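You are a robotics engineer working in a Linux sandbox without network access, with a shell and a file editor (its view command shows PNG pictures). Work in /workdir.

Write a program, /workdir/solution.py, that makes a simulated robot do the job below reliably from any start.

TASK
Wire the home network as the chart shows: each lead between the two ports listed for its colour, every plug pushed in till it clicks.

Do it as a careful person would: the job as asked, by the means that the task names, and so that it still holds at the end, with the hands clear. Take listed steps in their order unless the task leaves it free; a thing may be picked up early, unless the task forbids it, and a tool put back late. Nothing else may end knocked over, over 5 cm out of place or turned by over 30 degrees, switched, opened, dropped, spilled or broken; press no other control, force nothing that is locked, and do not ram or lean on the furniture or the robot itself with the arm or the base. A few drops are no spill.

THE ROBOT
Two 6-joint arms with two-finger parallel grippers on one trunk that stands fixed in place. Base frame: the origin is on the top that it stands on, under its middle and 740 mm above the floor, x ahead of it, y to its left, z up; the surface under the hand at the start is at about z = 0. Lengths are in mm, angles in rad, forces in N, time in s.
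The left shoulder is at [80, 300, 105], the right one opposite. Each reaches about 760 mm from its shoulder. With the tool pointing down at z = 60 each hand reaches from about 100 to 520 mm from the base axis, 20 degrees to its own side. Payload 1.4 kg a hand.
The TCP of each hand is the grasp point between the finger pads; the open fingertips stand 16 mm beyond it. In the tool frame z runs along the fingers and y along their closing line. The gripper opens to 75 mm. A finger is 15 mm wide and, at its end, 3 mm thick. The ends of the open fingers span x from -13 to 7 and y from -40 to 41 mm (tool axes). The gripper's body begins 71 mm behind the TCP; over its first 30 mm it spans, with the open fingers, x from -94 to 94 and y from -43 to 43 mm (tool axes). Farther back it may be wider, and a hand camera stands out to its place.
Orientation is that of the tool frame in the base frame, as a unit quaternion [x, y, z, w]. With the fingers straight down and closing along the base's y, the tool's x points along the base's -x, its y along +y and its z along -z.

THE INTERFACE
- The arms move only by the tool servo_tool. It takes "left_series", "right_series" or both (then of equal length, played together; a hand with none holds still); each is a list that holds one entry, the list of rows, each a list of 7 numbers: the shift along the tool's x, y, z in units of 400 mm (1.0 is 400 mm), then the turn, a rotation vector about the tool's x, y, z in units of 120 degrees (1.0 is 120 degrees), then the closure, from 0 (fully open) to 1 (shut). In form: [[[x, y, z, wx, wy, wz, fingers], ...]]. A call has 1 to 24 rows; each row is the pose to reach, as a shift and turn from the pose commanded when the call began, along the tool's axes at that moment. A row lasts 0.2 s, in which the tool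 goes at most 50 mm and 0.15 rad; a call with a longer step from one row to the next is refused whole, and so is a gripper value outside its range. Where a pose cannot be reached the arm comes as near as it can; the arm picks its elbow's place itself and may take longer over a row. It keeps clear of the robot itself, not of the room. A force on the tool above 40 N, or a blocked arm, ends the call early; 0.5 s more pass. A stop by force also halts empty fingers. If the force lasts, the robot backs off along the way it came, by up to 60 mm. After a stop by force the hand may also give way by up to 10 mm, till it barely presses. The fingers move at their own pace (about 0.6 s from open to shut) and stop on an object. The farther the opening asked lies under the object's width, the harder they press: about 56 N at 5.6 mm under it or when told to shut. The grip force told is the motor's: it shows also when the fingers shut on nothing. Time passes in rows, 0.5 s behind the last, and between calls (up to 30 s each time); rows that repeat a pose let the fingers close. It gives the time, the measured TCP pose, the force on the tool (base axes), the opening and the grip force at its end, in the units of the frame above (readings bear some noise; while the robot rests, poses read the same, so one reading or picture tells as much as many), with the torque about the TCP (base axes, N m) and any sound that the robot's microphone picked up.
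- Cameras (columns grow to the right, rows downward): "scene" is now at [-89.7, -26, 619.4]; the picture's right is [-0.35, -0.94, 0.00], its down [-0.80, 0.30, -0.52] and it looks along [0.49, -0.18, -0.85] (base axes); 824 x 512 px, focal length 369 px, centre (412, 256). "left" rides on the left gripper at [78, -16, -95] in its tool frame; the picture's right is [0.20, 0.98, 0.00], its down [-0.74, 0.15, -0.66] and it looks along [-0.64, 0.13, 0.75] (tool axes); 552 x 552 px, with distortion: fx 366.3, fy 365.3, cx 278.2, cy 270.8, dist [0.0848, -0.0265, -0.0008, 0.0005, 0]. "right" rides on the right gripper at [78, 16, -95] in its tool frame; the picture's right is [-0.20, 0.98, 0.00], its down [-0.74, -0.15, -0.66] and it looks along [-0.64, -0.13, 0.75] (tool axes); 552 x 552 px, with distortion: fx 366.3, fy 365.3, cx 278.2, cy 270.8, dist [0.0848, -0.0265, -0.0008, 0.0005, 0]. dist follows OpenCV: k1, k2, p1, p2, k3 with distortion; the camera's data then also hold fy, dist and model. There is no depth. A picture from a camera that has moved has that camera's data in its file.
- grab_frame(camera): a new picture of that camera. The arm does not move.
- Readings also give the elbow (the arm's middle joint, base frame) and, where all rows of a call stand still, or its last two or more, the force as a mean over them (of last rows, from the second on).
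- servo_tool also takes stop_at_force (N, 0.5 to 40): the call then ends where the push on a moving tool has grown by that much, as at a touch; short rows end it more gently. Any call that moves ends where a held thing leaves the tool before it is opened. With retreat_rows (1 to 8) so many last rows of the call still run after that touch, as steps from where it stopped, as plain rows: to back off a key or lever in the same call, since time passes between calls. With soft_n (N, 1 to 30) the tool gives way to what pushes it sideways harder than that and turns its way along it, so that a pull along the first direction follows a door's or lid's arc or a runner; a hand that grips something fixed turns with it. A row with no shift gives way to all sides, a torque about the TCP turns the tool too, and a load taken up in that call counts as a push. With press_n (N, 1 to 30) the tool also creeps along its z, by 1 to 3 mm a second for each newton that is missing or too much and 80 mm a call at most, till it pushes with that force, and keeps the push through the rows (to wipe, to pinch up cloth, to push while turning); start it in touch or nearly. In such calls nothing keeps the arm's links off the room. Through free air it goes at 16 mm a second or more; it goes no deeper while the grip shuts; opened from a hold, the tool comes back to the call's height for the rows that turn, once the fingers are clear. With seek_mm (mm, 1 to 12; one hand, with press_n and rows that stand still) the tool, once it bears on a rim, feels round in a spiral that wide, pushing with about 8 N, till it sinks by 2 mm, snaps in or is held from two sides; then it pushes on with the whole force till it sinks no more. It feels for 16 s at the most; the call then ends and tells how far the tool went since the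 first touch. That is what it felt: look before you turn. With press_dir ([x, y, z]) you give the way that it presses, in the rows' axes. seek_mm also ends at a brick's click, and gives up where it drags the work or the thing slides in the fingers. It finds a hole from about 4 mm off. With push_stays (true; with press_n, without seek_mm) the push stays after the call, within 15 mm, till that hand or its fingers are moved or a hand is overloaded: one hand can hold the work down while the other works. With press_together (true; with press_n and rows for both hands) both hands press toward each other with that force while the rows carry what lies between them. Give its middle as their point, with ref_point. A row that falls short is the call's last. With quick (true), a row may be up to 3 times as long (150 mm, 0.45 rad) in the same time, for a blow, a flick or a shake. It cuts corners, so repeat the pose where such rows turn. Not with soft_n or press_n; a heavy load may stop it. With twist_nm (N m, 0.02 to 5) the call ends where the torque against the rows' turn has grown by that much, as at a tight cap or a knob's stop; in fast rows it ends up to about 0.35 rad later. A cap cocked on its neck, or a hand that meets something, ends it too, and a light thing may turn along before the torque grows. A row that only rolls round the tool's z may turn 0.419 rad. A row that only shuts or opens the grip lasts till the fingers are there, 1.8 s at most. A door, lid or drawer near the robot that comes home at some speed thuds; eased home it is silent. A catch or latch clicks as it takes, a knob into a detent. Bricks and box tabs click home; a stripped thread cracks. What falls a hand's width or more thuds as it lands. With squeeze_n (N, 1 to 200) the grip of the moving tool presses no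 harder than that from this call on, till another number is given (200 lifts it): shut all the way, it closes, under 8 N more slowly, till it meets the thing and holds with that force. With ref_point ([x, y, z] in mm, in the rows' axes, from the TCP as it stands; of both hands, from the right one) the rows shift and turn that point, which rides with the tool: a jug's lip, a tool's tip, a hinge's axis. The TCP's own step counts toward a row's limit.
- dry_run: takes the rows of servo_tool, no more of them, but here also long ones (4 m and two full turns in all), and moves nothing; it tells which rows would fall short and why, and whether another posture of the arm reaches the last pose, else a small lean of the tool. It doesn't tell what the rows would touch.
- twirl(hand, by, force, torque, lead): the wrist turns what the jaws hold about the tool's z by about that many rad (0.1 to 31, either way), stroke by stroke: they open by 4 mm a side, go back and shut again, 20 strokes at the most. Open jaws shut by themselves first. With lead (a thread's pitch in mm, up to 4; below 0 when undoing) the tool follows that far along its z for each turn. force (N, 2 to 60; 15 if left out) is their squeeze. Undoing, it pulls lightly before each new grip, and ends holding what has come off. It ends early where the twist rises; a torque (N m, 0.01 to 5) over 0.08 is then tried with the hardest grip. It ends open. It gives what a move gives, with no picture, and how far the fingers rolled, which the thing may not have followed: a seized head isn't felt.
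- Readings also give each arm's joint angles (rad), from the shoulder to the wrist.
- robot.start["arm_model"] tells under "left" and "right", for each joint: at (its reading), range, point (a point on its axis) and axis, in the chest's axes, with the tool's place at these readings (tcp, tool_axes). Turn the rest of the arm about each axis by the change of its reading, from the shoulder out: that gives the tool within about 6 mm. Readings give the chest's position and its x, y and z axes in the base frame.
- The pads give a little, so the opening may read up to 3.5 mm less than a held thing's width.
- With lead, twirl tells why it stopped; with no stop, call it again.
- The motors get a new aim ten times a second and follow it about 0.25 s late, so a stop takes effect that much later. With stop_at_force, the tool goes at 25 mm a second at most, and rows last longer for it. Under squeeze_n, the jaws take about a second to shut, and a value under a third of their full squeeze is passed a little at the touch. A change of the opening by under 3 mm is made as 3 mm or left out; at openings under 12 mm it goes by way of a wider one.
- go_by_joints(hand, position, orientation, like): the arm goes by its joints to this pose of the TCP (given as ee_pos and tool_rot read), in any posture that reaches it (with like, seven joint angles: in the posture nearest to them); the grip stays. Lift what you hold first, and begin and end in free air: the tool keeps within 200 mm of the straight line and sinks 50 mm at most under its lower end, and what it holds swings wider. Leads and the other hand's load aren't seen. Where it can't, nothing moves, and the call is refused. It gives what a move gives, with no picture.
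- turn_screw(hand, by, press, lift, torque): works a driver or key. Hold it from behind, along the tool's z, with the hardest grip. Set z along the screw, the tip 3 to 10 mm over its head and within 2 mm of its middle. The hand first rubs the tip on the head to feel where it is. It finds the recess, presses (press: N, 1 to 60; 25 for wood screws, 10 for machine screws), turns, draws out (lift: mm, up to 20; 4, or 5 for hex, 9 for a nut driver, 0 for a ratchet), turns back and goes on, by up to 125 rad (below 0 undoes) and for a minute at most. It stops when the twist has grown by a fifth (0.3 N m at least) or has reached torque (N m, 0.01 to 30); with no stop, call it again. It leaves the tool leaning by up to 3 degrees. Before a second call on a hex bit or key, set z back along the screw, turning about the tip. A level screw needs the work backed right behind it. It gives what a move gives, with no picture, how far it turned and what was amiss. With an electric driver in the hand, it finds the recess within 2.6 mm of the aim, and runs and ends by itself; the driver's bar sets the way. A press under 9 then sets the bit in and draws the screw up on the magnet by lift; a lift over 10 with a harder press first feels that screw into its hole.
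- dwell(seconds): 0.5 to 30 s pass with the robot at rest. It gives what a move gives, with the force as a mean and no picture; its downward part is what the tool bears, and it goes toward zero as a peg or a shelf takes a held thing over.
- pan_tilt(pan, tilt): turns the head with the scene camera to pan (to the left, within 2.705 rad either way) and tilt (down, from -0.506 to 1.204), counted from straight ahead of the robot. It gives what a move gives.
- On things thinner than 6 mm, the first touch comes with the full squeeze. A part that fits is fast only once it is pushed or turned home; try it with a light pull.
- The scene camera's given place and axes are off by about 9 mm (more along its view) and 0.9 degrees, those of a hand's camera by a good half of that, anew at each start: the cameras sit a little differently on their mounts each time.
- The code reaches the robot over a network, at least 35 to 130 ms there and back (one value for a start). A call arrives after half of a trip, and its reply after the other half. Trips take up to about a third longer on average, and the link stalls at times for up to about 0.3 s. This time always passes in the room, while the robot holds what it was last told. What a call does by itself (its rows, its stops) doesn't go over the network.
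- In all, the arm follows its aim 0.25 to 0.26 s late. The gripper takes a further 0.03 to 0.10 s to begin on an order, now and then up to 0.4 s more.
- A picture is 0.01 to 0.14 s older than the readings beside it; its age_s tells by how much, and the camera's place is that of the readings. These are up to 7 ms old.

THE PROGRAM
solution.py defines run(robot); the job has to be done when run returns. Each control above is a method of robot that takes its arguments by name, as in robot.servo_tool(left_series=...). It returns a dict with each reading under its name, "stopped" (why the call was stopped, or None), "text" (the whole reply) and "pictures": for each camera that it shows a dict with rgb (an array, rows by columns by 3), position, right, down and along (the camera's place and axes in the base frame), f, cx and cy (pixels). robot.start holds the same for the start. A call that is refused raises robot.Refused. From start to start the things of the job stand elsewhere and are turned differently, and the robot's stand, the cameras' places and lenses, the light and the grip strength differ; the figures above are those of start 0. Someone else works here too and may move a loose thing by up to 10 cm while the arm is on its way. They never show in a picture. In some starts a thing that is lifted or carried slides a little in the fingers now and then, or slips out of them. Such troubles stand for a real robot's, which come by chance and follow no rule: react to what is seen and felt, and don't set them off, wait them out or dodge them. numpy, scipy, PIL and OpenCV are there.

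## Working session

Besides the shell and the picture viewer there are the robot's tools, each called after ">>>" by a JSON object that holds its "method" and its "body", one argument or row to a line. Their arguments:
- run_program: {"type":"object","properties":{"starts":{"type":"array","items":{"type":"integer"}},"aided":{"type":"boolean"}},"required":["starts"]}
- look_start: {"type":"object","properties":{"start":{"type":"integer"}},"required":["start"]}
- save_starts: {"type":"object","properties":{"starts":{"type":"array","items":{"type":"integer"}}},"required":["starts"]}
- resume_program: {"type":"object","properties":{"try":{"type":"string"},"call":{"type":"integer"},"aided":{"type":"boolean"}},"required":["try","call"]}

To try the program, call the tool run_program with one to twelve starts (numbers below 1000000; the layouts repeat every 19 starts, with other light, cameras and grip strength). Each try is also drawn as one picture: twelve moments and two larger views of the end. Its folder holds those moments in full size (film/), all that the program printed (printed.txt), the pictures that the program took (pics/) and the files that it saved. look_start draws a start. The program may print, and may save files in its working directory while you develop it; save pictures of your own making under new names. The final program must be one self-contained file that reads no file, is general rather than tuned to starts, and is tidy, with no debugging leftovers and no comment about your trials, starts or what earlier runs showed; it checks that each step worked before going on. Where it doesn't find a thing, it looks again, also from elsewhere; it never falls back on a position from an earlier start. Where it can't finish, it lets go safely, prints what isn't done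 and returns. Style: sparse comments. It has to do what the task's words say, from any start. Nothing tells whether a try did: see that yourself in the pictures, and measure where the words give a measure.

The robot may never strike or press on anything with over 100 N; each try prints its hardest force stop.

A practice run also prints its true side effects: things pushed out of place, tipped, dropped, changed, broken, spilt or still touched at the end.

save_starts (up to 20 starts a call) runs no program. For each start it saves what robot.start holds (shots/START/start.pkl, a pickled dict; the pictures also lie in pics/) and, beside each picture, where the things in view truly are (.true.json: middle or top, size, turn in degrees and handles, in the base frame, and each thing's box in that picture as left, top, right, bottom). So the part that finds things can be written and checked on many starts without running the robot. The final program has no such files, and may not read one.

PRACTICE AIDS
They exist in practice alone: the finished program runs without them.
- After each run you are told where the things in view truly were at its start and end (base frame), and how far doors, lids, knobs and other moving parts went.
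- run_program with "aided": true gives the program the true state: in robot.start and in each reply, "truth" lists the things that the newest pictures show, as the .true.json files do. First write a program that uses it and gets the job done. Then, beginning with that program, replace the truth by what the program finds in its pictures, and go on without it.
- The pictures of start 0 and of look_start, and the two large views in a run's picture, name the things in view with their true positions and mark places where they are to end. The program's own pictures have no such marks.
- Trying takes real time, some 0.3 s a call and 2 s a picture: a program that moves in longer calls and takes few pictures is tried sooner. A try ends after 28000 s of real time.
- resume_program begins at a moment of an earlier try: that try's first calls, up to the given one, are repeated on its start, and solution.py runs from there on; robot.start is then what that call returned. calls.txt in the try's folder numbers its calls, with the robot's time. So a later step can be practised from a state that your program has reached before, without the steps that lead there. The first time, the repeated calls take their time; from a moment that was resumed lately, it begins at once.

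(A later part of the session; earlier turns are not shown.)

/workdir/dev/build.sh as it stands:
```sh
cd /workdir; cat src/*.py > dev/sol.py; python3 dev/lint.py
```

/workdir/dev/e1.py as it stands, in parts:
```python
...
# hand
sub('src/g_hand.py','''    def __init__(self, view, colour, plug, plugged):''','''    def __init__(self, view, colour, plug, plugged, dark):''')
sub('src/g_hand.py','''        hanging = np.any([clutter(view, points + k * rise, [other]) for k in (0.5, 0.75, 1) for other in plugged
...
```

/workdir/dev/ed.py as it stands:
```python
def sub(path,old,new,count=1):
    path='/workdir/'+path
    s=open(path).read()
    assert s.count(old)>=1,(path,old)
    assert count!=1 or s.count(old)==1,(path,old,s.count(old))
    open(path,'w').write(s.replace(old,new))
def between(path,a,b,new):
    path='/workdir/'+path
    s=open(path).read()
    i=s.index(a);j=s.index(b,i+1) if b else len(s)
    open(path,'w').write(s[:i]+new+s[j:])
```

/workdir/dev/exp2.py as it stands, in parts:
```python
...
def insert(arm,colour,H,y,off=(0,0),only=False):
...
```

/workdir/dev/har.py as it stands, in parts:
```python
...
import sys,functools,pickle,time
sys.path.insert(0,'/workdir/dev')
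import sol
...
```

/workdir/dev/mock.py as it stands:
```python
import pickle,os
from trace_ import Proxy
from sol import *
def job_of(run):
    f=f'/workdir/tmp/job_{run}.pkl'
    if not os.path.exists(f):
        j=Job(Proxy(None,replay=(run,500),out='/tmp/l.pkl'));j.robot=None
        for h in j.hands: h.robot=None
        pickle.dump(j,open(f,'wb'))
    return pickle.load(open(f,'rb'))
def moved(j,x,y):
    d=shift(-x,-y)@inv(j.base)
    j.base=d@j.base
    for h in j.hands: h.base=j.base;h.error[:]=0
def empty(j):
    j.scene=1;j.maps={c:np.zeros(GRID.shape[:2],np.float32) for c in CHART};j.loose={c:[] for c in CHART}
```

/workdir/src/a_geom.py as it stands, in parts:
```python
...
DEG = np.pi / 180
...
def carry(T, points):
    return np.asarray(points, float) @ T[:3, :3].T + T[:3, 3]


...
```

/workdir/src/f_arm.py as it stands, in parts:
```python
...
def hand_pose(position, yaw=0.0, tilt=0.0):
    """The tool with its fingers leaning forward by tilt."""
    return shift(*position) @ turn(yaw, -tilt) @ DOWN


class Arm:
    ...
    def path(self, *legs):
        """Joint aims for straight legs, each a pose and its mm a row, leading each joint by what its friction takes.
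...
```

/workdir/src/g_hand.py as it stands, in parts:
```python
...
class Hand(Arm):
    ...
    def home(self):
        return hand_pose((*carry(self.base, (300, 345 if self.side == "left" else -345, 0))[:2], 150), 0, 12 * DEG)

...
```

View /workdir/v/m.png

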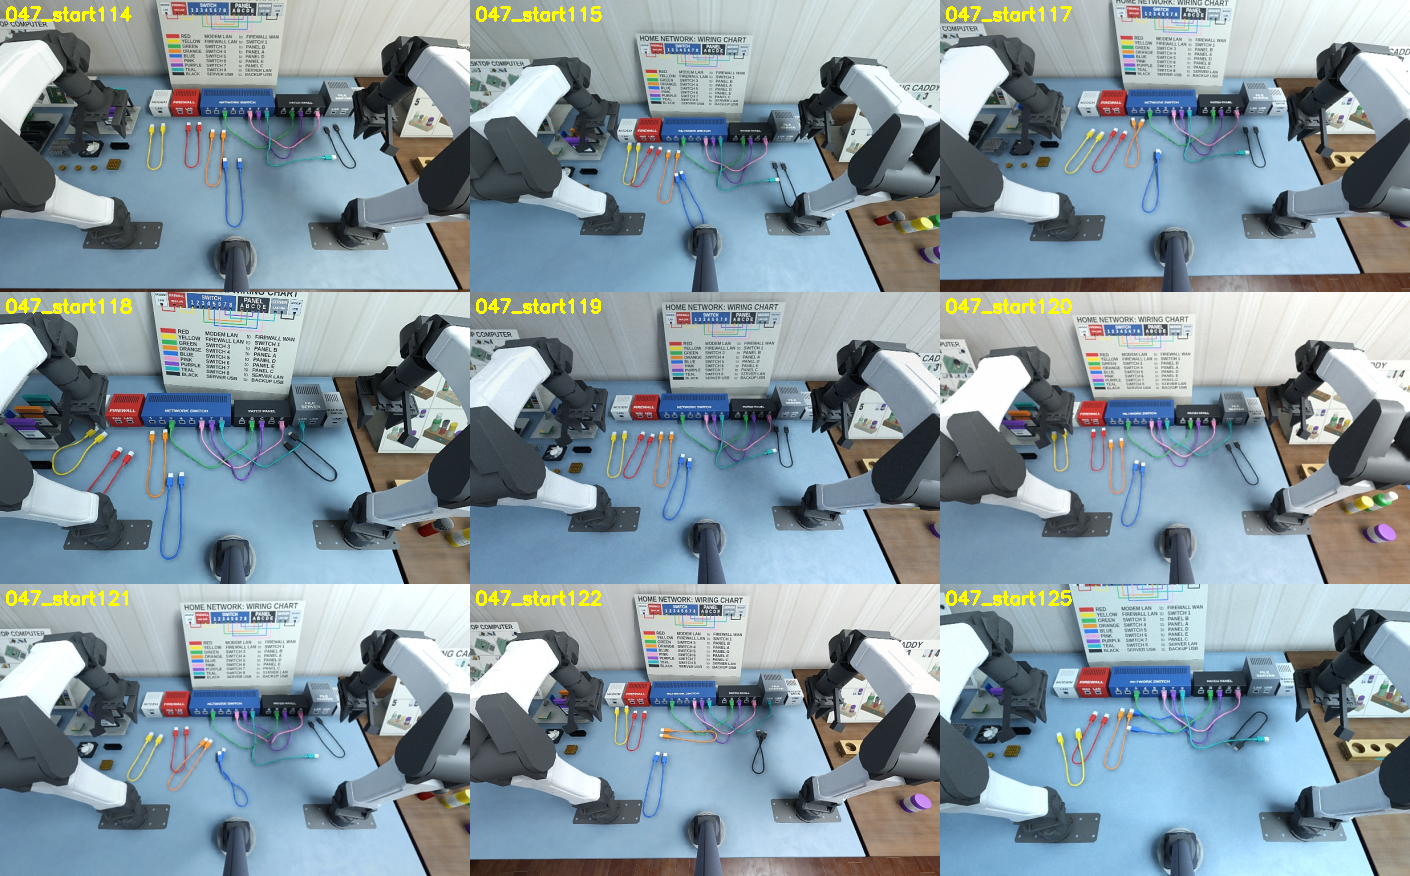

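```bash
cd /workdir && cat > /tmp/e.py <<'EOF'
import sys;sys.path.insert(0,'/workdir/dev')
from ed import *
sub('src/g_hand.py','''        return hand_pose((*carry(self.base, (300, 345 if self.side == "left" else -345, 0))[:2], 150), 0, 12 * DEG)''','''        x, y, _ = carry(self.base, (300, 345 if self.side == "left" else -345, 0))
        return hand_pose((x, y if self.side == "left" else min(y, -425), 150), 0, 12 * DEG)''')
EOF
python3 /tmp/e.py; sh dev/build.sh; sed -n 1,60p src/a_geom.py; cat dev/an47.py; cat src/f_arm.py
```

```text
"""Wires the home network: nine leads, each between the two ports that the chart lists.

Lengths are in mm. Poses are 4x4 matrices. The row frame stands on the table under the middle
of the switch's face: x into the devices, y to the left, z up. A plug's frame is at the tip of
its nose: x the way it points, z toward its latch.
"""
import time
from contextlib import contextmanager, suppress

import cv2
import numpy as np
from scipy.ndimage import gaussian_filter1d
from scipy.spatial.transform import Rotation

CHART = {
    "red": ("modem LAN", "firewall WAN"),
    "yellow": ("firewall LAN", "switch 1"),
    "green": ("switch 3", "panel B"),
    "orange": ("switch 4", "panel A"),
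    "blue": ("switch 5", "panel D"),
    "pink": ("switch 6", "panel E"),
    "purple": ("switch 7", "panel C"),
    "teal": ("switch 8", "server LAN"),
    "black": ("server USB", "backup USB"),
}

# The equipment: each port's y, and each device's left and right y, height and colour.
PORTS = {
    "modem LAN": 289.8, "firewall WAN": 215.4, "firewall LAN": 179.1,
    **{f"switch {i + 1}": 109.2 - 31.2 * i for i in range(8)},
    **{f"panel {c}": -173.0 - 31.2 * i for i, c in enumerate("ABCDE")},
    "server LAN": -360.8, "server USB": -397.1, "backup USB": -467.8,
}
DEVICES = {
    "modem": (322.8, 256.0, 54.4, (215, 215, 215)),
    "firewall": (245.9, 147.9, 54.4, (190, 35, 35)),
    "switch": (137.7, -138.0, 54.3, (30, 70, 160)),
    "panel": (-148.3, -322.6, 54.3, (30, 30, 32)),
    "server": (-332.9, -425.0, 83.2, (115, 120, 128)),
    "backup": (-435.6, -499.0, 54.1, (200, 200, 205)),
}
PORT_Z = 27.5
PORT_FRAME = (18.7, 16.8)
PORT_HOLE = {False: (13.0, 9.0), True: (13.1, 5.5)}

DEG = np.pi / 180


def unit(v):
    v = np.asarray(v, float)
    return v / np.maximum(np.linalg.norm(v, axis=-1, keepdims=True), 1e-12)


def pose(rot=None, pos=(0, 0, 0)):
    T = np.eye(4)
    if rot is not None:
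        T[:3, :3] = rot
    T[:3, 3] = pos
    return T

# smoke test with a fake robot that follows its aims
from mock import *
import sol,copy
from view import pic
j=job_of('045_start104')
print({c:[(round(s.score,2),s.middle[:2].round()) for s in j.loose[c]] for c in CHART})
P=pic('044_start38',252)
class Fake:
    Refused=ZeroDivisionError
    def grab_frame(s,camera): return {'pictures':{camera:P}}
    def dry_run(s,**k): return {'text':'ok'}
for h in j.hands: h.robot=Fake()
def play(a,aims):
    aims=a.spaced(aims);a.rows(aims);a.aim=aims[-1];a.q=aims[-1]+SAG;a.width=a.opening or W[0];return True
W=[13.4]
Arm.play=play
H=j.hands[1];P0=lying('teal',-100,-300)
H.travel(grasp_pose('teal',P0,LIGHT[0]));H.close_on('teal',P0,3,False);print(H.on_side(),H.firm(),H.bare())
H.lean_back(P0);print(H.firm(),H.latch)
H.study(raised(P0,85));print(H.latch)
import time;t=time.time();j.turn_over(H,True);print('ok',time.time()-t,H.held[:3,3])
H.held=None
W[0]=3.8
sol.cord_shift=lambda *a:np.zeros(3)
sc=j.scene
for c in 'black','teal','red','green':
  for p in None,j.loose[c][0].plug:
    j.scene=sc
    try: j.fetch(c,p,None);print('fetched',c,j.laid[c][-1][:3,3])
    except Mishap as e: print(c,e)


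# ---------------------------------------------------------------- an arm

# How far friction and weight hold each joint off its aim, and the joints' springs (N mm a rad).
LAG = np.array([6.5, 17, 16, 15, 15, 14]) * 1e-3
SAG = np.array([0, 2.5, 2.5, 0, 0, 0]) * 1e-3
SHAKE = LAG * [1, 1, -1, -1, 1, 1]
STIFFNESS = np.array([80, 80, 80, 11, 11, 11]) * 1e3
OPEN = 75.0
GENTLE, SNUG, FULL = 4, 20, 200
DOWN = pose(np.diag([-1.0, 1.0, -1.0]))
# Spreads of the base's place, the joints' zeros, the tool's place and a part that changes from pose to pose.
DOUBT = np.r_[14, 8, 3, 0.005, 0.005, 0.025, [0.035] * 6, [1.0] * 3, [0.008] * 3, [1.3] * 3, [0.005] * 3]
PLAY = np.r_[[0.7] * 3, [0.003] * 3]
STRAIN = np.r_[[2.0] * 3, [0.008] * 3]
# Points of the hand, each with the distance that it must keep from the post under the shoulder.
HULL = np.array([(-25, 0, -52, 181), (96, 22, -108, 115), (-74, 0, -83, 123), (50, 0, -130, 127)])


class Mishap(Exception):
    """A step that did not work."""


def hand_pose(position, yaw=0.0, tilt=0.0):
    """The tool with its fingers leaning forward by tilt."""
    return shift(*position) @ turn(yaw, -tilt) @ DOWN


class Arm:
    """Moves the fingers to poses in the row frame, and learns from the ports where they truly are."""

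    def __init__(self, robot, side, base, plugged):
        self.robot, self.side, self.base, self.plugged = robot, side, base, plugged
        self.chain = Chain(robot.start["arm_model"][side], np.array(robot.start["chest position"]))
        self.note(robot.start)
        self.aim, self.adrift = self.q.copy(), True
        self.opening, self.squeeze, self.clicked, self.stopped = OPEN, FULL, False, False
        self.held, self.colour = None, None
        self.told_mount = inv(self.chain.forward(self.q)[0]) @ View(robot.start["pictures"][side]).told
        self.mount = self.told_mount
        self.forget()

    def forget(self):
        self.error, self.doubt = np.zeros(24), np.diag(DOUBT ** 2)
        self.sighted_at = self.tool()

    def note(self, reply):
        self.width = reply[self.side + "_width"]
        q = np.array(reply[self.side + "_joint angles"])[JOINTS]
        T, J = self.chain.forward(q)
        miss = np.array(reply[self.side + "_ee_pos"]) - T[:3, 3]
        self.q = q + J[:3].T @ np.linalg.solve(J[:3] @ J[:3].T + 1e4 * np.eye(3), miss)

    def listen(self, reply):
        self.clicked |= any(sound in str(reply.get("heard")) for sound in ("snap", "click"))

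    def tool(self, q=None, error=None):
        q, e = self.q if q is None else q, self.error if error is None else error
        return twist(e[:6]) @ self.base @ self.chain.forward(q + e[6:12])[0] @ twist(e[12:18] + e[18:])

    def joints(self, tool, near=None):
        """The readings at which the fingers are at this pose, and how far they fall short."""
        e = self.error
        T = inv(twist(e[:6]) @ self.base) @ tool @ inv(twist(e[12:18] + e[18:]))
        return self.chain.inverse(T, self.q if near is None else near, e[6:12])

    def reaches(self, tool, spare=0.04):
        """Whether the arm can take this pose, with so much to spare in its joints and clear of the robot's posts."""
        q, short = self.joints(tool, self.chain.at)
        room = np.minimum(q - self.chain.limits[:, 0], self.chain.limits[:, 1] - q).min()
        x, y, z = carry(self.chain.forward(q)[0], HULL[:, :3] * (1, np.sign(self.told_mount[1, 3]), 1)).T
        shoulder = np.linalg.norm([x - 27, y - self.chain.points[0, 1], np.maximum(z - 73, 0)], axis=0)
        return short < 0.5 and room > spare and (np.minimum(shoulder, np.hypot(x + 12, y) + 56) > HULL[:, 3]).all()

    def rows(self, aims):
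        origin, closure = inv(self.chain.forward(self.aim)[0]), float(np.clip(1 - self.opening / OPEN, 0, 1))
        units = [400] * 3 + [120 * DEG] * 3
        return [[*map(float, untwist(origin @ self.chain.forward(q)[0]) / units), closure] for q in aims]

    def align(self):
        """Tells the arm its aim outright. Rows count from that aim, which is not known after a call that fell short."""
        T = self.chain.forward(self.aim)[0]
        with suppress(self.robot.Refused):
            reply = self.robot.go_by_joints(hand=self.side, position=T[:3, 3].tolist(), like=np.insert(self.aim, 2, 0).tolist(),
                                            orientation=Rotation.from_matrix(T[:3, :3]).as_quat().tolist())
            self.note(reply)
            self.listen(reply)
            self.adrift = bool(reply["stopped"])

    def play(self, aims):
        """Sends joint aims as rows, in as many calls as they need. False if a call was stopped."""
        while aims:
            if self.adrift:
                self.align()
            aims = self.spaced(aims)
            part, aims = aims[:24], aims[24:]
            try:
                reply = self.robot.servo_tool(squeeze_n=FULL if self.opening else self.squeeze,
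                                              **{self.side + "_series": [self.rows(part)]})
            except self.robot.Refused as refusal:
                raise Mishap("a move was refused") from refusal
            self.note(reply)
            self.listen(reply)
            self.aim = part[-1]
            if reply["stopped"] or "out of reach" in reply["text"]:
                self.aim, self.adrift = self.q.copy(), True
            if reply["stopped"]:
                self.stopped = True
                return False
        return True

    def path(self, *legs):
        """Joint aims for straight legs, each a pose and its mm a row, leading each joint by what its friction takes.

        Gives the aims, and the angles that the joints should then have.
        """
        here, q = self.tool(), self.q
        lead = np.clip(self.aim - q + SAG, -LAG, LAG)
        aims, run = [], np.zeros(6)
        for target, pace in legs:
            way, spin = target[:3, 3] - here[:3, 3], untwist(inv(here) @ target)[3:]
            count = int(max(np.linalg.norm(way) / pace, np.linalg.norm(spin) / min(0.09, pace / 200))) + 1
            for k in np.arange(1, count + 1) / count:
                tool = shift(*k * way) @ here @ twist(np.r_[0, 0, 0, k * spin])
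                step, short = self.joints(tool, q)
                if short > 0.5:
                    step, short = min((step, short), self.joints(tool, self.chain.at), key=lambda pair: pair[1])
                if short > (15 if k == 1 and target is legs[-1][0] else 40):
                    raise Mishap("out of reach")
                run = np.where(run * (step - q) < 0, 0, run) + step - q
                lead = np.where(np.abs(run) > 0.002, np.sign(run) * LAG, lead)
                aims.append(np.clip(step + lead - SAG, *self.chain.limits.T))
                q = step
            here = target
        return aims, q

    def move(self, *targets, pace=30.0, rest=2, settle=False):
        """Goes through these poses. To settle, a fading shake lets the joints slip to the middle of their friction's band."""
        aims, q = self.path(*[(target, pace) for target in targets])
        if not settle:
            self.play(aims + aims[-1:] * rest)
            return
        shake = [q - SAG + SHAKE * a * (-1) ** k for k, a in enumerate(np.linspace(1.9, 0.7, 8))] + [q - SAG]
        if self.play(aims + shake) and np.linalg.norm((self.tool() - self.tool(q))[:3, 3]) > 3.5:
            self.adrift = True
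            self.play(shake)

    def bearing(self, q, wrench):
        """How far the aims lie off the angles q for the held plug to press with this force and torque at its nose."""
        T, J = self.chain.forward(q + self.error[6:12])
        nose = T[:3, :3] @ self.held[:3]
        force, torque = nose[:, :3] @ wrench[:3], nose[:, :3] @ wrench[3:]
        return J.T @ np.r_[force, np.cross(nose[:, 3], force) + torque] / STIFFNESS

    def bear_down(self, force):
        """Presses the fingertips down for a moment."""
        aims, q = self.path((shift(0, 0, -6) @ self.tool(), 4))
        T, J = self.chain.forward(q + self.error[6:12])
        push = J.T @ np.r_[0, 0, -force, np.cross(16 * T[:3, 2], (0, 0, -force))] / STIFFNESS
        self.play(aims + [aims[-1] + share * push for share in (0.4, 0.7, 1, 1, 1, 0.4)] + [q - SAG])

    def spaced(self, aims):
        """The aims with more between them where a row would be too long."""
        out, last = [], self.aim
        for q in aims:
            count, excess = 0, 1
            while excess >= 1:
                count = int(count * excess) + 1
                steps = np.linspace(last, q, count + 1)
                poses = [self.chain.forward(step)[0] for step in steps]
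                rows = np.array([untwist(inv(a) @ b) for a, b in zip(poses, poses[1:])])
                excess = (np.linalg.norm(rows.reshape(-1, 2, 3), axis=-1) / (46, 0.138)).max()
            out += list(steps[1:])
            last = q
        return out

    def allowed(self, *tools):
        """Whether the robot itself finds these poses in reach."""
        rows = self.rows([self.joints(tool, self.chain.at)[0] for tool in tools])
        with suppress(self.robot.Refused):
            return "robot's body" not in self.robot.dry_run(**{self.side + "_series": [rows]})["text"]
        return True

    def spread(self, opening):
        self.opening = opening
        self.play([self.aim] * 3)

    def shut(self, squeeze):
        self.opening, self.squeeze = 0, squeeze
        self.play([self.aim] * 5)
        for _ in range(6):
            before = self.width
            if not self.play([self.aim]) or self.width > before - 0.3:
                break

    def picture(self):
        reply = self.robot.grab_frame(camera=self.side)
        self.listen(reply)
        view = View(reply["pictures"][self.side])
        view.T = self.tool() @ self.mount
        hide_fingers(view, self.mount, self.width)
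        balance(view)
        return view

    def look(self, learn=True):
        """A picture from the hand, placed by the ports where they show."""
        view = self.picture()
        view.behind_hand = view.hidden.copy()
        for port, colour in self.plugged.items():
            hide_plug(view, colour, seat(port, shape_of(colour).nose[0]))
        clear = view.hidden.copy()
        if self.held is not None:
            hide_plug(view, self.colour, self.tool() @ self.held)
        view.placed = self.sight(view, learn)
        view.hidden = clear
        return view

    def expect(self):
        """How the errors show in the tool's pose, and the spread of that pose."""
        here = self.tool()
        keep = np.r_[np.ones(18), [np.exp(-np.linalg.norm(here[:3, 3] - self.sighted_at[:3, 3]) / 120)] * 6]
        self.error = self.error * keep
        self.doubt = self.doubt * np.outer(keep, keep) + np.diag((1 - keep ** 2) * DOUBT ** 2)
        self.sighted_at = here = self.tool()
        H = np.array([untwist(inv(here) @ self.tool(error=self.error + 1e-5 * e)) / 1e-5 for e in np.eye(24)]).T
        return H, H @ self.doubt @ H.T + np.diag(PLAY ** 2)

    def tips(self):
        """How high the fingertips are."""
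        return carry(self.tool(), (5, 0, 16))[2]

    def feel_table(self):
        """Learns from the fingertips resting on the table."""
        H, spread = self.expect()
        up = self.tool()[2, :3]
        h = np.r_[up, np.cross((5, 0, 16), up)]
        gain = self.doubt @ H.T @ h / (h @ spread @ h + 0.5)
        self.error = self.error - gain * self.tips()
        self.doubt = self.doubt - np.outer(gain, h @ H @ self.doubt)

    def sight(self, view, learn=True, start=None):
        """Sets the view's pose by the ports that it shows, and learns from that unless the arm is strained."""
        H, spread = self.expect()
        view.T = self.tool() @ self.mount
        loose = spread if learn else spread + np.diag(STRAIN ** 2)
        T, info, ports, cases = fit_row(view, view.T if start is None else start, view.T, loose, inv(self.mount),
                                        [4, 3, 2, 1.5], 13 if start is None else 4)
        if ports.sum() < max(8, 0.45 * len(ports)) or ports.sum() + cases.sum() < 24:
            return False
        if learn:
            gain = self.doubt @ H.T @ np.linalg.inv(spread)
            self.error = self.error + gain @ untwist(inv(self.tool()) @ T @ inv(self.mount))
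            self.doubt = self.doubt - gain @ (spread - np.linalg.inv(info)) @ gain.T
        view.T = T
        return True
```

```bash
cd /workdir && rm -f tmp/job_045_start104.pkl && cd dev && timeout 550 python3 an47.py 2>&1 | tail -14; cd ..; cat solution.py; rm -rf dev/src_old13; cp -r src dev/src_old13; df -h /workdir /tmp | tail -2; du -sh runs
```

```text
REPLAY ARGS DIFFER at call 22
REPLAY DIVERGED at call 23: grab_frame vs go_by_joints
import sys
sys.path.insert(0,"/workdir/dev")
import har
def run(robot): har.main(robot,limit=3000)
/dev/vda        252G   13G   69G  16% /
/dev/vda        252G   13G   69G  16% /
11G	runs
```

```bash
cd /workdir/dev && cat mock.py; sed -i 's/^j=job_of/home=Hand.home;Hand.home=lambda self:hand_pose((*carry(self.base, (300, 345 if self.side == "left" else -345, 0))[:2], 150), 0, 12 * DEG)\nj=job_of/; s/^P=pic/Hand.home=home\nP=pic/' an47.py;  timeout 550 python3 an47.py 2>&1 | tail -14
```

```text
import pickle,os
from trace_ import Proxy
from sol import *
def job_of(run):
    f=f'/workdir/tmp/job_{run}.pkl'
    if not os.path.exists(f):
        j=Job(Proxy(None,replay=(run,500),out='/tmp/l.pkl'));j.robot=None
        for h in j.hands: h.robot=None
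        pickle.dump(j,open(f,'wb'))
    return pickle.load(open(f,'rb'))
def moved(j,x,y):
    d=shift(-x,-y)@inv(j.base)
    j.base=d@j.base
    for h in j.hands: h.base=j.base;h.error[:]=0
def empty(j):
    j.scene=1;j.maps={c:np.zeros(GRID.shape[:2],np.float32) for c in CHART};j.loose={c:[] for c in CHART}
{'red': [(np.float64(1.0), array([-57., 195.])), (np.float64(1.0), array([-75., 158.]))], 'yellow': [(np.float64(1.0), array([-53., 267.])), (np.float64(0.89), array([-29., 300.]))], 'green': [(np.float64(1.0), array([-27., -97.])), (np.float64(1.0), array([-22., -57.]))], 'orange': [(np.float64(1.0), array([-52.,  94.])), (np.float64(0.96), array([-68.,  58.]))], 'blue': [(np.float64(0.87), array([-28., -21.])), (np.float64(0.84), array([-26.,  19.]))], 'pink': [(np.float64(1.0), array([ -55., -291.])), (np.float64(1.0), array([ -40., -330.])), (np.float64(0.13), array([-145., -296.]))], 'purple': [(np.float64(1.0), array([-105., -183.])), (np.float64(1.0), array([-114., -223.]))], 'teal': [(np.float64(1.0), array([ -56., -448.])), (np.float64(0.83), array([ -53., -486.]))], 'black': [(np.float64(1.0), array([-154., -350.])), (0.35, array([-181., -345.])), (np.float64(0.22), array([-152., -309.])), (np.float64(0.13), array([-34., -40.]))]}
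False False 11
True [np.float64(0.16342810428503787)]
[np.float64(0.16342810428503787), np.float64(0.16342810428503787)]
ok 0.4247465133666992 [-26.05  -0.    26.42]
fetched black [-112.   -384.      4.45]
fetched black [ -88.   -384.      4.45]
fetched teal [-132. -440.    6.]
fetched teal [-116. -424.    6.]
fetched red [-92. 256.   6.]
fetched red [-72. 244.   6.]
fetched green [-180.  -88.    6.]
fetched green [-200. -100.    6.]
```

>>> {"method": "run_program", "body": {
  "starts": [130,131,132,135,137,139,140,141,142,143,144,146]
}}

```text
start 130: the program ran to its end; ended at 1389 s after 832 calls; force stops 0; side effects: none; picture: runs/048_start130/film.png
truly, at the start (base frame, mm): red patch lead middle [349.0, 224.0, 3.0]; red plug middle [444.0, 248.0, 6.0], turned -88.0 degrees; red plug middle [446.0, 208.0, 6.0], turned -88.0 degrees; yellow patch lead middle [361.0, 321.0, 3.0]; yellow plug middle [445.0, 371.0, 6.0], turned -71.0 degrees; yellow plug middle [458.0, 333.0, 6.0], turned -71.0 degrees; green patch lead middle [316.0, -15.0, 3.0]; green plug middle [426.0, -29.0, 6.0], turned -109.0 degrees; green plug middle [416.0, -68.0, 6.0], turned -109.0 degrees; orange patch lead middle [293.0, 165.0, 3.0]; orange plug middle [406.0, 169.0, 6.0], turned -98.0 degrees; orange plug middle [400.0, 129.0, 6.0], turned -98.0 degrees; blue patch lead middle [313.0, 65.0, 3.0]; blue plug middle [429.0, 65.0, 6.0], turned -97.0 degrees; blue plug middle [417.0, 34.0, 6.0], turned -96.0 degrees; pink patch lead middle [273.0, -249.0, 3.0]
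truly, at the end (base frame, mm): red patch lead middle [384.0, 295.0, 18.0]; red plug middle [478.0, 332.0, 28.0], turned -90.0 degrees; red plug middle [478.0, 258.0, 28.0], turned -90.0 degrees; yellow patch lead middle [384.0, 187.0, 17.0]; yellow plug middle [478.0, 222.0, 28.0], turned -90.0 degrees; yellow plug middle [478.0, 152.0, 29.0], turned -90.0 degrees; green patch lead middle [435.0, -19.0, 24.0]; green plug middle [477.0, 90.0, 27.0], turned -87.0 degrees; green plug middle [478.0, -158.0, 28.0], turned -92.0 degrees; orange patch lead middle [377.0, -35.0, 20.0]; orange plug middle [478.0, 59.0, 28.0], turned -89.0 degrees; orange plug middle [478.0, -128.0, 28.0], turned -91.0 degrees; blue patch lead middle [389.0, -97.0, 21.0]; blue plug middle [478.0, 28.0, 28.0], turned -88.0 degrees; blue plug middle [478.0, -220.0, 28.0], turned -92.0 degrees; pink patch lead middle [389.0, -127.0, 19.0]
plugged 18 cpu 98 clock 1361

start 131: the program ran to its end; ended at 1663 s after 928 calls; force stops 0; side effects: none; picture: runs/048_start131/film.png
truly, at the start (base frame, mm): red patch lead middle [208.0, 223.0, 6.0]; red plug middle [305.0, 218.0, 7.0], turned -107.0 degrees; red plug middle [296.0, 177.0, 7.0], turned -106.0 degrees; yellow patch lead middle [295.0, 244.0, 3.0]; yellow plug middle [375.0, 270.0, 6.0], turned -61.0 degrees; yellow plug middle [394.0, 235.0, 6.0], turned -63.0 degrees; green patch lead middle [286.0, -54.0, 3.0]; green plug middle [395.0, -24.0, 6.0], turned -84.0 degrees; green plug middle [399.0, -63.0, 6.0], turned -84.0 degrees; orange patch lead middle [292.0, 181.0, 3.0]; orange plug middle [400.0, 145.0, 6.0], turned -119.0 degrees; orange plug middle [380.0, 110.0, 6.0], turned -119.0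 degrees; blue patch lead middle [279.0, 69.0, 3.0]; blue plug middle [392.0, 65.0, 6.0], turned -102.0 degrees; blue plug middle [383.0, 26.0, 6.0], turned -102.0 degrees; pink patch lead middle [250.0, -198.0, 3.0]
truly, at the end (base frame, mm): red patch lead middle [340.0, 297.0, 17.0]; red plug middle [428.0, 258.0, 28.0], turned -92.0 degrees; red plug middle [428.0, 332.0, 28.0], turned -89.0 degrees; yellow patch lead middle [341.0, 213.0, 17.0]; yellow plug middle [428.0, 222.0, 28.0], turned -89.0 degrees; yellow plug middle [428.0, 152.0, 28.0], turned -90.0 degrees; green patch lead middle [340.0, -33.0, 15.0]; green plug middle [428.0, 90.0, 28.0], turned -88.0 degrees; green plug middle [428.0, -158.0, 28.0], turned -92.0 degrees; orange patch lead middle [327.0, -32.0, 18.0]; orange plug middle [428.0, 59.0, 28.0], turned -89.0 degrees; orange plug middle [428.0, -127.0, 28.0], turned -92.0 degrees; blue patch lead middle [339.0, -97.0, 20.0]; blue plug middle [428.0, 28.0, 28.0], turned -88.0 degrees; blue plug middle [428.0, -220.0, 28.0], turned -92.0 degrees; pink patch lead middle [354.0, -128.0, 24.0]
plugged 18 cpu 108 clock 1634

start 132: the program ran to its end; ended at 2071 s after 1182 calls; force stops 0; side effects: none; picture: runs/048_start132/film.png
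truly, at the start (base frame, mm): red patch lead middle [253.0, 301.0, 3.0]; red plug middle [346.0, 270.0, 6.0], turned -121.0 degrees; red plug middle [325.0, 235.0, 6.0], turned -121.0 degrees; yellow patch lead middle [365.0, 295.0, 3.0]; yellow plug middle [451.0, 308.0, 6.0], turned -75.0 degrees; yellow plug middle [462.0, 269.0, 6.0], turned -75.0 degrees; green patch lead middle [311.0, 14.0, 3.0]; green plug middle [421.0, 41.0, 6.0], turned -87.0 degrees; green plug middle [423.0, 1.0, 6.0], turned -87.0 degrees; orange patch lead middle [327.0, 133.0, 4.0]; orange plug middle [420.0, 207.0, 6.0], turned -59.0 degrees; orange plug middle [430.0, 163.0, 6.0], turned -58.0 degrees; blue patch lead middle [279.0, 102.0, 3.0]; blue plug middle [393.0, 116.0, 6.0], turned -92.0 degrees; blue plug middle [385.0, 60.0, 6.0], turned -101.0 degrees; pink patch lead middle [272.0, -173.0, 3.0]
truly, at the end (base frame, mm): red patch lead middle [384.0, 347.0, 15.0]; red plug middle [478.0, 382.0, 28.0], turned -90.0 degrees; red plug middle [478.0, 308.0, 28.0], turned -91.0 degrees; yellow patch lead middle [435.0, 275.0, 19.0]; yellow plug middle [478.0, 272.0, 29.0], turned -90.0 degrees; yellow plug middle [478.0, 203.0, 28.0], turned -92.0 degrees; green patch lead middle [422.0, 26.0, 24.0]; green plug middle [478.0, 140.0, 28.0], turned -89.0 degrees; green plug middle [478.0, -108.0, 28.0], turned -92.0 degrees; orange patch lead middle [395.0, 13.0, 32.0]; orange plug middle [478.0, 110.0, 29.0], turned -91.0 degrees; orange plug middle [478.0, -78.0, 28.0], turned -91.0 degrees; blue patch lead middle [390.0, -45.0, 25.0]; blue plug middle [477.0, 78.0, 28.0], turned -87.0 degrees; blue plug middle [478.0, -170.0, 28.0], turned -92.0 degrees; pink patch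 lead middle [408.0, -77.0, 24.0]
plugged 18 cpu 143 clock 2040

start 135: the program ran to its end; ended at 1652 s after 957 calls; force stops 0; side effects: none; picture: runs/048_start135/film.png
truly, at the start (base frame, mm): red patch lead middle [260.0, 237.0, 5.0]; red plug middle [348.0, 284.0, 6.0], turned -73.0 degrees; red plug middle [357.0, 244.0, 6.0], turned -74.0 degrees; yellow patch lead middle [190.0, 345.0, 3.0]; yellow plug middle [288.0, 353.0, 6.0], turned -97.0 degrees; yellow plug middle [283.0, 313.0, 6.0], turned -97.0 degrees; green patch lead middle [214.0, 1.0, 3.0]; green plug middle [323.0, 31.0, 6.0], turned -86.0 degrees; green plug middle [325.0, -15.0, 6.0], turned -87.0 degrees; orange patch lead middle [246.0, 184.0, 5.0]; orange plug middle [356.0, 201.0, 6.0], turned -92.0 degrees; orange plug middle [358.0, 160.0, 6.0], turned -91.0 degrees; blue patch lead middle [290.0, 38.0, 4.0]; blue plug middle [408.0, 34.0, 6.0], turned -100.0 degrees; blue plug middle [387.0, -11.0, 6.0], turned -102.0 degrees; pink patch lead middle [200.0, -230.0, 3.0]
truly, at the end (base frame, mm): red patch lead middle [338.0, 344.0, 15.0]; red plug middle [428.0, 382.0, 28.0], turned -91.0 degrees; red plug middle [428.0, 308.0, 28.0], turned -90.0 degrees; yellow patch lead middle [334.0, 237.0, 17.0]; yellow plug middle [428.0, 272.0, 28.0], turned -90.0 degrees; yellow plug middle [428.0, 202.0, 28.0], turned -90.0 degrees; green patch lead middle [339.0, 15.0, 15.0]; green plug middle [428.0, 140.0, 29.0], turned -88.0 degrees; green plug middle [428.0, -108.0, 28.0], turned -92.0 degrees; orange patch lead middle [338.0, 39.0, 30.0]; orange plug middle [428.0, 110.0, 28.0], turned -92.0 degrees; orange plug middle [428.0, -77.0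, 28.0], turned -92.0 degrees; blue patch lead middle [361.0, -45.0, 30.0]; blue plug middle [428.0, -170.0, 28.0], turned -92.0 degrees; blue plug middle [428.0, 78.0, 28.0], turned -88.0 degrees; pink patch lead middle [339.0, -77.0, 18.0]
plugged 18 cpu 111 clock 1624

start 137: the program ran to its end; ended at 1656 s after 938 calls; force stops 0; side effects: none; picture: runs/048_start137/film.png
truly, at the start (base frame, mm): red patch lead middle [186.0, 360.0, 3.0]; red plug middle [283.0, 345.0, 6.0], turned -111.0 degrees; red plug middle [269.0, 308.0, 6.0], turned -111.0 degrees; yellow plug middle [363.0, 444.0, 6.0], turned -123.0 degrees; yellow plug middle [341.0, 411.0, 6.0], turned -123.0 degrees; green patch lead middle [182.0, 17.0, 3.0]; green plug middle [274.0, 82.0, 6.0], turned -65.0 degrees; green plug middle [291.0, 46.0, 6.0], turned -65.0 degrees; orange patch lead middle [237.0, 214.0, 3.0]; orange plug middle [344.0, 250.0, 6.0], turned -82.0 degrees; orange plug middle [350.0, 211.0, 6.0], turned -82.0 degrees; blue patch lead middle [231.0, 145.0, 3.0]; blue plug middle [339.0, 175.0, 6.0], turned -85.0 degrees; blue plug middle [343.0, 135.0, 6.0], turned -85.0 degrees; pink patch lead middle [242.0, -160.0, 3.0]; pink plug middle [353.0, -141.0, 6.0], turned -90.0 degrees
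truly, at the end (base frame, mm): red patch lead middle [284.0, 395.0, 16.0]; red plug middle [378.0, 432.0, 28.0], turned -89.0 degrees; red plug middle [378.0, 358.0, 28.0], turned -90.0 degrees; yellow patch lead middle [288.0, 289.0, 18.0]; yellow plug middle [378.0, 322.0, 28.0], turned -89.0 degrees; yellow plug middle [378.0, 253.0, 28.0], turned -91.0 degrees; green patch lead middle [289.0, 66.0, 16.0]; green plug middle [377.0, 190.0, 28.0], turned -88.0 degrees; green plug middle [378.0, -58.0, 28.0], turned -92.0 degrees; orange patch lead middle [296.0, 71.0, 22.0]; orange plug middle [378.0, -27.0, 28.0], turned -92.0 degrees; orange plug middle [378.0, 159.0, 28.0], turned -89.0 degrees; blue patch lead middle [288.0, 3.0, 21.0]; blue plug middle [377.0, 128.0, 28.0], turned -88.0 degrees; blue plug middle [378.0, -120.0, 28.0], turned -92.0 degrees; pink patch lead middle [289.0, -27.0, 18.0]
plugged 18 cpu 120 clock 1626

start 139: the program ran to its end; ended at 3003 s after 1701 calls; force stops 2, the hardest at 42 N; side effects: none; picture: runs/048_start139/film.png
truly, at the start (base frame, mm): red patch lead middle [304.0, 293.0, 3.0]; red plug middle [395.0, 330.0, 6.0], turned -80.0 degrees; red plug middle [402.0, 290.0, 6.0], turned -80.0 degrees; yellow patch lead middle [303.0, 430.0, 3.0]; yellow plug middle [400.0, 444.0, 6.0], turned -70.0 degrees; green patch lead middle [285.0, 83.0, 3.0]; green plug middle [398.0, 85.0, 6.0], turned -99.0 degrees; green plug middle [392.0, 46.0, 6.0], turned -99.0 degrees; orange patch lead middle [237.0, 211.0, 3.0]; orange plug middle [343.0, 250.0, 6.0], turned -80.0 degrees; orange plug middle [350.0, 211.0, 6.0], turned -80.0 degrees; blue patch lead middle [211.0, 142.0, 3.0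]; blue plug middle [323.0, 152.0, 6.0], turned -93.0 degrees; blue plug middle [320.0, 113.0, 6.0], turned -99.0 degrees; pink patch lead middle [266.0, -83.0, 3.0]; pink plug middle [378.0, -89.0, 6.0], turned -103.0 degrees
truly, at the end (base frame, mm): red patch lead middle [334.0, 394.0, 18.0]; red plug middle [428.0, 432.0, 28.0], turned -89.0 degrees; red plug middle [428.0, 358.0, 29.0], turned -90.0 degrees; yellow patch lead middle [333.0, 287.0, 17.0]; yellow plug middle [428.0, 322.0, 28.0], turned -90.0 degrees; yellow plug middle [428.0, 252.0, 29.0], turned -90.0 degrees; green patch lead middle [339.0, 67.0, 13.0]; green plug middle [428.0, 190.0, 28.0], turned -87.0 degrees; green plug middle [426.0, -58.0, 28.0], turned -93.0 degrees; orange patch lead middle [327.0, 66.0, 19.0]; orange plug middle [428.0, 159.0, 28.0], turned -88.0 degrees; orange plug middle [428.0, -27.0, 28.0], turned -92.0 degrees; blue patch lead middle [314.0, -39.0, 34.0]; blue plug middle [319.0, 43.0, 22.0], turned -174.0 degrees; blue plug middle [428.0, -121.0, 28.0], turned -89.0 degrees; pink patch lead middle [339.0, -31.0, 21.0]
TIME LIMIT
plugged 17 cpu 248 clock 2998

start 140: the program ran to its end; ended at 1522 s after 898 calls; force stops 0; side effects: none; picture: runs/048_start140/film.png
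truly, at the start (base frame, mm): red patch lead middle [264.0, 202.0, 4.0]; red plug middle [358.0, 229.0, 6.0], turned -86.0 degrees; red plug middle [361.0, 189.0, 6.0], turned -87.0 degrees; yellow patch lead middle [237.0, 330.0, 3.0]; yellow plug middle [335.0, 326.0, 6.0], turned -104.0 degrees; yellow plug middle [325.0, 287.0, 6.0], turned -104.0 degrees; green patch lead middle [230.0, -28.0, 3.0]; green plug middle [343.0, -24.0, 6.0], turned -98.0 degrees; green plug middle [337.0, -64.0, 6.0], turned -98.0 degrees; orange patch lead middle [213.0, 171.0, 4.0]; orange plug middle [312.0, 122.0, 7.0], turned -128.0 degrees; orange plug middle [303.0, 103.0, 6.0], turned -118.0 degrees; blue patch lead middle [297.0, 76.0, 3.0]; blue plug middle [408.0, 101.0, 6.0], turned -110.0 degrees; blue plug middle [394.0, 64.0, 6.0], turned -110.0 degrees; pink patch lead middle [239.0, -202.0, 3.0]
truly, at the end (base frame, mm): red patch lead middle [334.0, 294.0, 16.0]; red plug middle [428.0, 333.0, 28.0], turned -92.0 degrees; red plug middle [427.0, 258.0, 29.0], turned -90.0 degrees; yellow patch lead middle [333.0, 188.0, 17.0]; yellow plug middle [427.0, 222.0, 28.0], turned -91.0 degrees; yellow plug middle [428.0, 153.0, 28.0], turned -90.0 degrees; green patch lead middle [340.0, -34.0, 14.0]; green plug middle [428.0, 90.0, 28.0], turned -88.0 degrees; green plug middle [428.0, -158.0, 28.0], turned -92.0 degrees; orange patch lead middle [330.0, -25.0, 18.0]; orange plug middle [428.0, 60.0, 28.0], turned -92.0 degrees; orange plug middle [428.0, -128.0, 28.0], turned -91.0 degrees; blue patch lead middle [344.0, -104.0, 20.0]; blue plug middle [428.0, 28.0, 28.0], turned -89.0 degrees; blue plug middle [428.0, -220.0, 28.0], turned -92.0 degrees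; pink patch lead middle [355.0, -128.0, 25.0]
plugged 18 cpu 111 clock 1496

start 141: the program ran to its end; ended at 2553 s after 1466 calls; force stops 1, the hardest at 42 N; side effects: none; picture: runs/048_start141/film.png
truly, at the start (base frame, mm): red patch lead middle [339.0, 275.0, 3.0]; red plug middle [435.0, 295.0, 6.0], turned -90.0 degrees; red plug middle [435.0, 255.0, 6.0], turned -90.0 degrees; yellow patch lead middle [366.0, 334.0, 3.0]; yellow plug middle [456.0, 373.0, 6.0], turned -79.0 degrees; yellow plug middle [464.0, 334.0, 6.0], turned -79.0 degrees; green patch lead middle [274.0, 51.0, 6.0]; green plug middle [378.0, 14.0, 6.0], turned -121.0 degrees; green plug middle [362.0, -23.0, 6.0], turned -121.0 degrees; orange patch lead middle [299.0, 117.0, 15.0]; orange plug middle [386.0, 187.0, 8.0], turned -141.0 degrees; orange plug middle [400.0, 161.0, 7.0], turned -154.0 degrees; blue patch lead middle [352.0, 104.0, 3.0]; blue plug middle [461.0, 76.0, 6.0], turned -114.0 degrees; blue plug middle [444.0, 40.0, 6.0], turned -114.0 degrees; pink patch lead middle [335.0, -270.0, 5.0]
truly, at the end (base frame, mm): red patch lead middle [384.0, 345.0, 18.0]; red plug middle [478.0, 382.0, 28.0], turned -90.0 degrees; red plug middle [478.0, 308.0, 29.0], turned -91.0 degrees; yellow patch lead middle [384.0, 237.0, 17.0]; yellow plug middle [478.0, 272.0, 28.0], turned -90.0 degrees; yellow plug middle [478.0, 203.0, 28.0], turned -91.0 degrees; green patch lead middle [394.0, 11.0, 15.0]; green plug middle [478.0, 140.0, 28.0], turned -88.0 degrees; green plug middle [478.0, -109.0, 28.0], turned -89.0 degrees; orange patch lead middle [400.0, 18.0, 20.0]; orange plug middle [478.0, 109.0, 28.0], turned -90.0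 degrees; orange plug middle [478.0, -78.0, 28.0], turned -91.0 degrees; blue patch lead middle [441.0, -35.0, 23.0]; blue plug middle [366.0, -73.0, 18.0], turned -98.0 degrees; blue plug middle [478.0, 78.0, 28.0], turned -88.0 degrees; pink patch lead middle [390.0, -78.0, 17.0]
Not done: the blue lead is not in panel D.
plugged 17 cpu 322 clock 2131

start 142: the program ran to its end; ended at 1516 s after 898 calls; force stops 0; side effects: none; picture: runs/048_start142/film.png
truly, at the start (base frame, mm): red patch lead middle [285.0, 262.0, 3.0]; red plug middle [380.0, 238.0, 6.0], turned -116.0 degrees; red plug middle [363.0, 202.0, 6.0], turned -116.0 degrees; yellow patch lead middle [326.0, 379.0, 5.0]; yellow plug middle [408.0, 343.0, 6.0], turned -126.0 degrees; yellow plug middle [385.0, 311.0, 6.0], turned -126.0 degrees; green patch lead middle [302.0, -23.0, 3.0]; green plug middle [414.0, -13.0, 6.0], turned -95.0 degrees; green plug middle [411.0, -52.0, 6.0], turned -95.0 degrees; orange patch lead middle [276.0, 167.0, 3.0]; orange plug middle [386.0, 139.0, 6.0], turned -115.0 degrees; orange plug middle [369.0, 102.0, 6.0], turned -115.0 degrees; blue patch lead middle [301.0, 46.0, 3.0]; blue plug middle [412.0, 63.0, 6.0], turned -92.0 degrees; blue plug middle [411.0, 23.0, 6.0], turned -92.0 degrees; pink patch lead middle [290.0, -250.0, 4.0]
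truly, at the end (base frame, mm): red patch lead middle [334.0, 295.0, 16.0]; red plug middle [428.0, 332.0, 28.0], turned -89.0 degrees; red plug middle [428.0, 258.0, 28.0], turned -91.0 degrees; yellow patch lead middle [340.0, 188.0, 22.0]; yellow plug middle [428.0, 222.0, 28.0], turned -89.0 degrees; yellow plug middle [428.0, 152.0, 29.0], turned -90.0 degrees; green patch lead middle [339.0, -34.0, 17.0]; green plug middle [428.0, 90.0, 28.0], turned -88.0 degrees; green plug middle [428.0, -158.0, 28.0], turned -92.0 degrees; orange patch lead middle [327.0, -33.0, 20.0]; orange plug middle [428.0, 59.0, 29.0], turned -90.0 degrees; orange plug middle [428.0, -128.0, 28.0], turned -92.0 degrees; blue patch lead middle [338.0, -96.0, 21.0]; blue plug middle [428.0, 28.0, 28.0], turned -88.0 degrees; blue plug middle [428.0, -220.0, 28.0], turned -92.0 degrees; pink patch lead middle [345.0, -119.0, 20.0]
plugged 18 cpu 126 clock 1487

start 143: the program ran to its end; ended at 1592 s after 931 calls; force stops 0; side effects: none; picture: runs/048_start143/film.png
truly, at the start (base frame, mm): red patch lead middle [315.0, 219.0, 3.0]; red plug middle [410.0, 241.0, 6.0], turned -89.0 degrees; red plug middle [411.0, 201.0, 6.0], turned -89.0 degrees; yellow patch lead middle [310.0, 297.0, 3.0]; yellow plug middle [393.0, 349.0, 6.0], turned -70.0 degrees; yellow plug middle [407.0, 312.0, 6.0], turned -70.0 degrees; green patch lead middle [218.0, -48.0, 3.0]; green plug middle [328.0, -26.0, 6.0], turned -89.0 degrees; green plug middle [329.0, -66.0, 6.0], turned -89.0 degrees; orange patch lead middle [250.0, 75.0, 3.0]; orange plug middle [339.0, 145.0, 6.0], turned -62.0 degrees; orange plug middle [358.0, 110.0, 6.0], turned -62.0 degrees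; blue patch lead middle [301.0, -44.0, 9.0]; blue plug middle [375.0, 40.0, 6.0], turned -54.0 degrees; blue plug middle [399.0, 7.0, 6.0], turned -54.0 degrees; pink patch lead middle [301.0, -284.0, 7.0]
truly, at the end (base frame, mm): red patch lead middle [334.0, 294.0, 18.0]; red plug middle [428.0, 332.0, 28.0], turned -89.0 degrees; red plug middle [428.0, 258.0, 29.0], turned -90.0 degrees; yellow patch lead middle [334.0, 187.0, 17.0]; yellow plug middle [428.0, 222.0, 28.0], turned -90.0 degrees; yellow plug middle [428.0, 153.0, 29.0], turned -90.0 degrees; green patch lead middle [339.0, -34.0, 14.0]; green plug middle [428.0, 90.0, 28.0], turned -88.0 degrees; green plug middle [428.0, -158.0, 28.0], turned -92.0 degrees; orange patch lead middle [327.0, -36.0, 20.0]; orange plug middle [428.0, 59.0, 28.0], turned -90.0 degrees; orange plug middle [428.0, -128.0, 28.0], turned -90.0 degrees; blue patch lead middle [364.0, -95.0, 25.0]; blue plug middle [428.0, 28.0, 28.0], turned -88.0 degrees; blue plug middle [428.0, -220.0, 28.0], turned -92.0 degrees; pink patch lead middle [338.0, -127.0, 19.0]
plugged 18 cpu 117 clock 1565

start 144: the program ran to its end; ended at 2727 s after 1597 calls; force stops 0; side effects: none; picture: runs/048_start144/film.png
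truly, at the start (base frame, mm): red patch lead middle [300.0, 281.0, 3.0]; red plug middle [398.0, 278.0, 6.0], turned -104.0 degrees; red plug middle [388.0, 239.0, 6.0], turned -103.0 degrees; yellow patch lead middle [233.0, 302.0, 5.0]; yellow plug middle [315.0, 362.0, 6.0], turned -64.0 degrees; yellow plug middle [330.0, 309.0, 8.0], turned -71.0 degrees; green patch lead middle [256.0, -13.0, 4.0]; green plug middle [358.0, 35.0, 7.0], turned -75.0 degrees; green plug middle [369.0, -4.0, 6.0], turned -75.0 degrees; orange patch lead middle [298.0, 184.0, 3.0]; orange plug middle [411.0, 189.0, 6.0], turned -98.0 degrees; orange plug middle [405.0, 149.0, 6.0], turned -98.0 degrees; blue patch lead middle [350.0, 29.0, 3.0]; blue plug middle [453.0, 75.0, 6.0], turned -76.0 degrees; blue plug middle [463.0, 36.0, 6.0], turned -76.0 degrees; pink patch lead middle [315.0, -207.0, 3.0]
truly, at the end (base frame, mm): red patch lead middle [384.0, 345.0, 18.0]; red plug middle [478.0, 382.0, 28.0], turned -90.0 degrees; red plug middle [478.0, 308.0, 29.0], turned -91.0 degrees; yellow patch lead middle [384.0, 238.0, 17.0]; yellow plug middle [478.0, 272.0, 28.0], turned -91.0 degrees; yellow plug middle [478.0, 203.0, 29.0], turned -90.0 degrees; green patch lead middle [388.0, 17.0, 19.0]; green plug middle [478.0, 140.0, 28.0], turned -88.0 degrees; green plug middle [478.0, -108.0, 28.0], turned -92.0 degrees; orange patch lead middle [378.0, 12.0, 21.0]; orange plug middle [478.0, 109.0, 28.0], turned -90.0 degrees; orange plug middle [478.0, -78.0, 28.0], turned -90.0 degrees; blue patch lead middle [414.0, -39.0, 25.0]; blue plug middle [478.0, -170.0, 28.0], turned -92.0 degrees; blue plug middle [478.0, 78.0, 28.0], turned -88.0 degrees; pink patch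 lead middle [390.0, -72.0, 19.0]
plugged 18 cpu 210 clock 2699

start 146: the program ran to its end; ended at 1574 s after 930 calls; force stops 0; side effects: none; picture: runs/048_start146/film.png
truly, at the start (base frame, mm): red patch lead middle [295.0, 224.0, 20.0]; red plug middle [392.0, 219.0, 9.0], turned 177.0 degrees; red plug middle [378.0, 180.0, 7.0], turned -152.0 degrees; yellow patch lead middle [317.0, 263.0, 3.0]; yellow plug middle [397.0, 319.0, 6.0], turned -68.0 degrees; yellow plug middle [413.0, 282.0, 6.0], turned -67.0 degrees; green patch lead middle [228.0, -40.0, 4.0]; green plug middle [341.0, -24.0, 6.0], turned -89.0 degrees; green plug middle [337.0, -53.0, 6.0], turned -86.0 degrees; orange patch lead middle [241.0, 129.0, 3.0]; orange plug middle [352.0, 152.0, 6.0], turned -89.0 degrees; orange plug middle [353.0, 112.0, 6.0], turned -89.0 degrees; blue patch lead middle [290.0, 9.0, 3.0]; blue plug middle [387.0, 56.0, 6.0], turned -64.0 degrees; blue plug middle [405.0, 20.0, 6.0], turned -64.0 degrees; pink patch lead middle [304.0, -180.0, 3.0]
truly, at the end (base frame, mm): red patch lead middle [333.0, 293.0, 17.0]; red plug middle [427.0, 332.0, 28.0], turned -89.0 degrees; red plug middle [428.0, 258.0, 29.0], turned -90.0 degrees; yellow patch lead middle [334.0, 188.0, 16.0]; yellow plug middle [428.0, 222.0, 28.0], turned -90.0 degrees; yellow plug middle [428.0, 153.0, 28.0], turned -91.0 degrees; green patch lead middle [383.0, -24.0, 19.0]; green plug middle [427.0, 90.0, 27.0], turned -88.0 degrees; green plug middle [428.0, -158.0, 28.0], turned -92.0 degrees; orange patch lead middle [327.0, -34.0, 20.0]; orange plug middle [428.0, 59.0, 28.0], turned -90.0 degrees; orange plug middle [428.0, -128.0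, 28.0], turned -91.0 degrees; blue patch lead middle [339.0, -94.0, 21.0]; blue plug middle [428.0, 28.0, 28.0], turned -88.0 degrees; blue plug middle [428.0, -221.0, 28.0], turned -92.0 degrees; pink patch lead middle [339.0, -123.0, 18.0]
plugged 18 cpu 116 clock 1546
```

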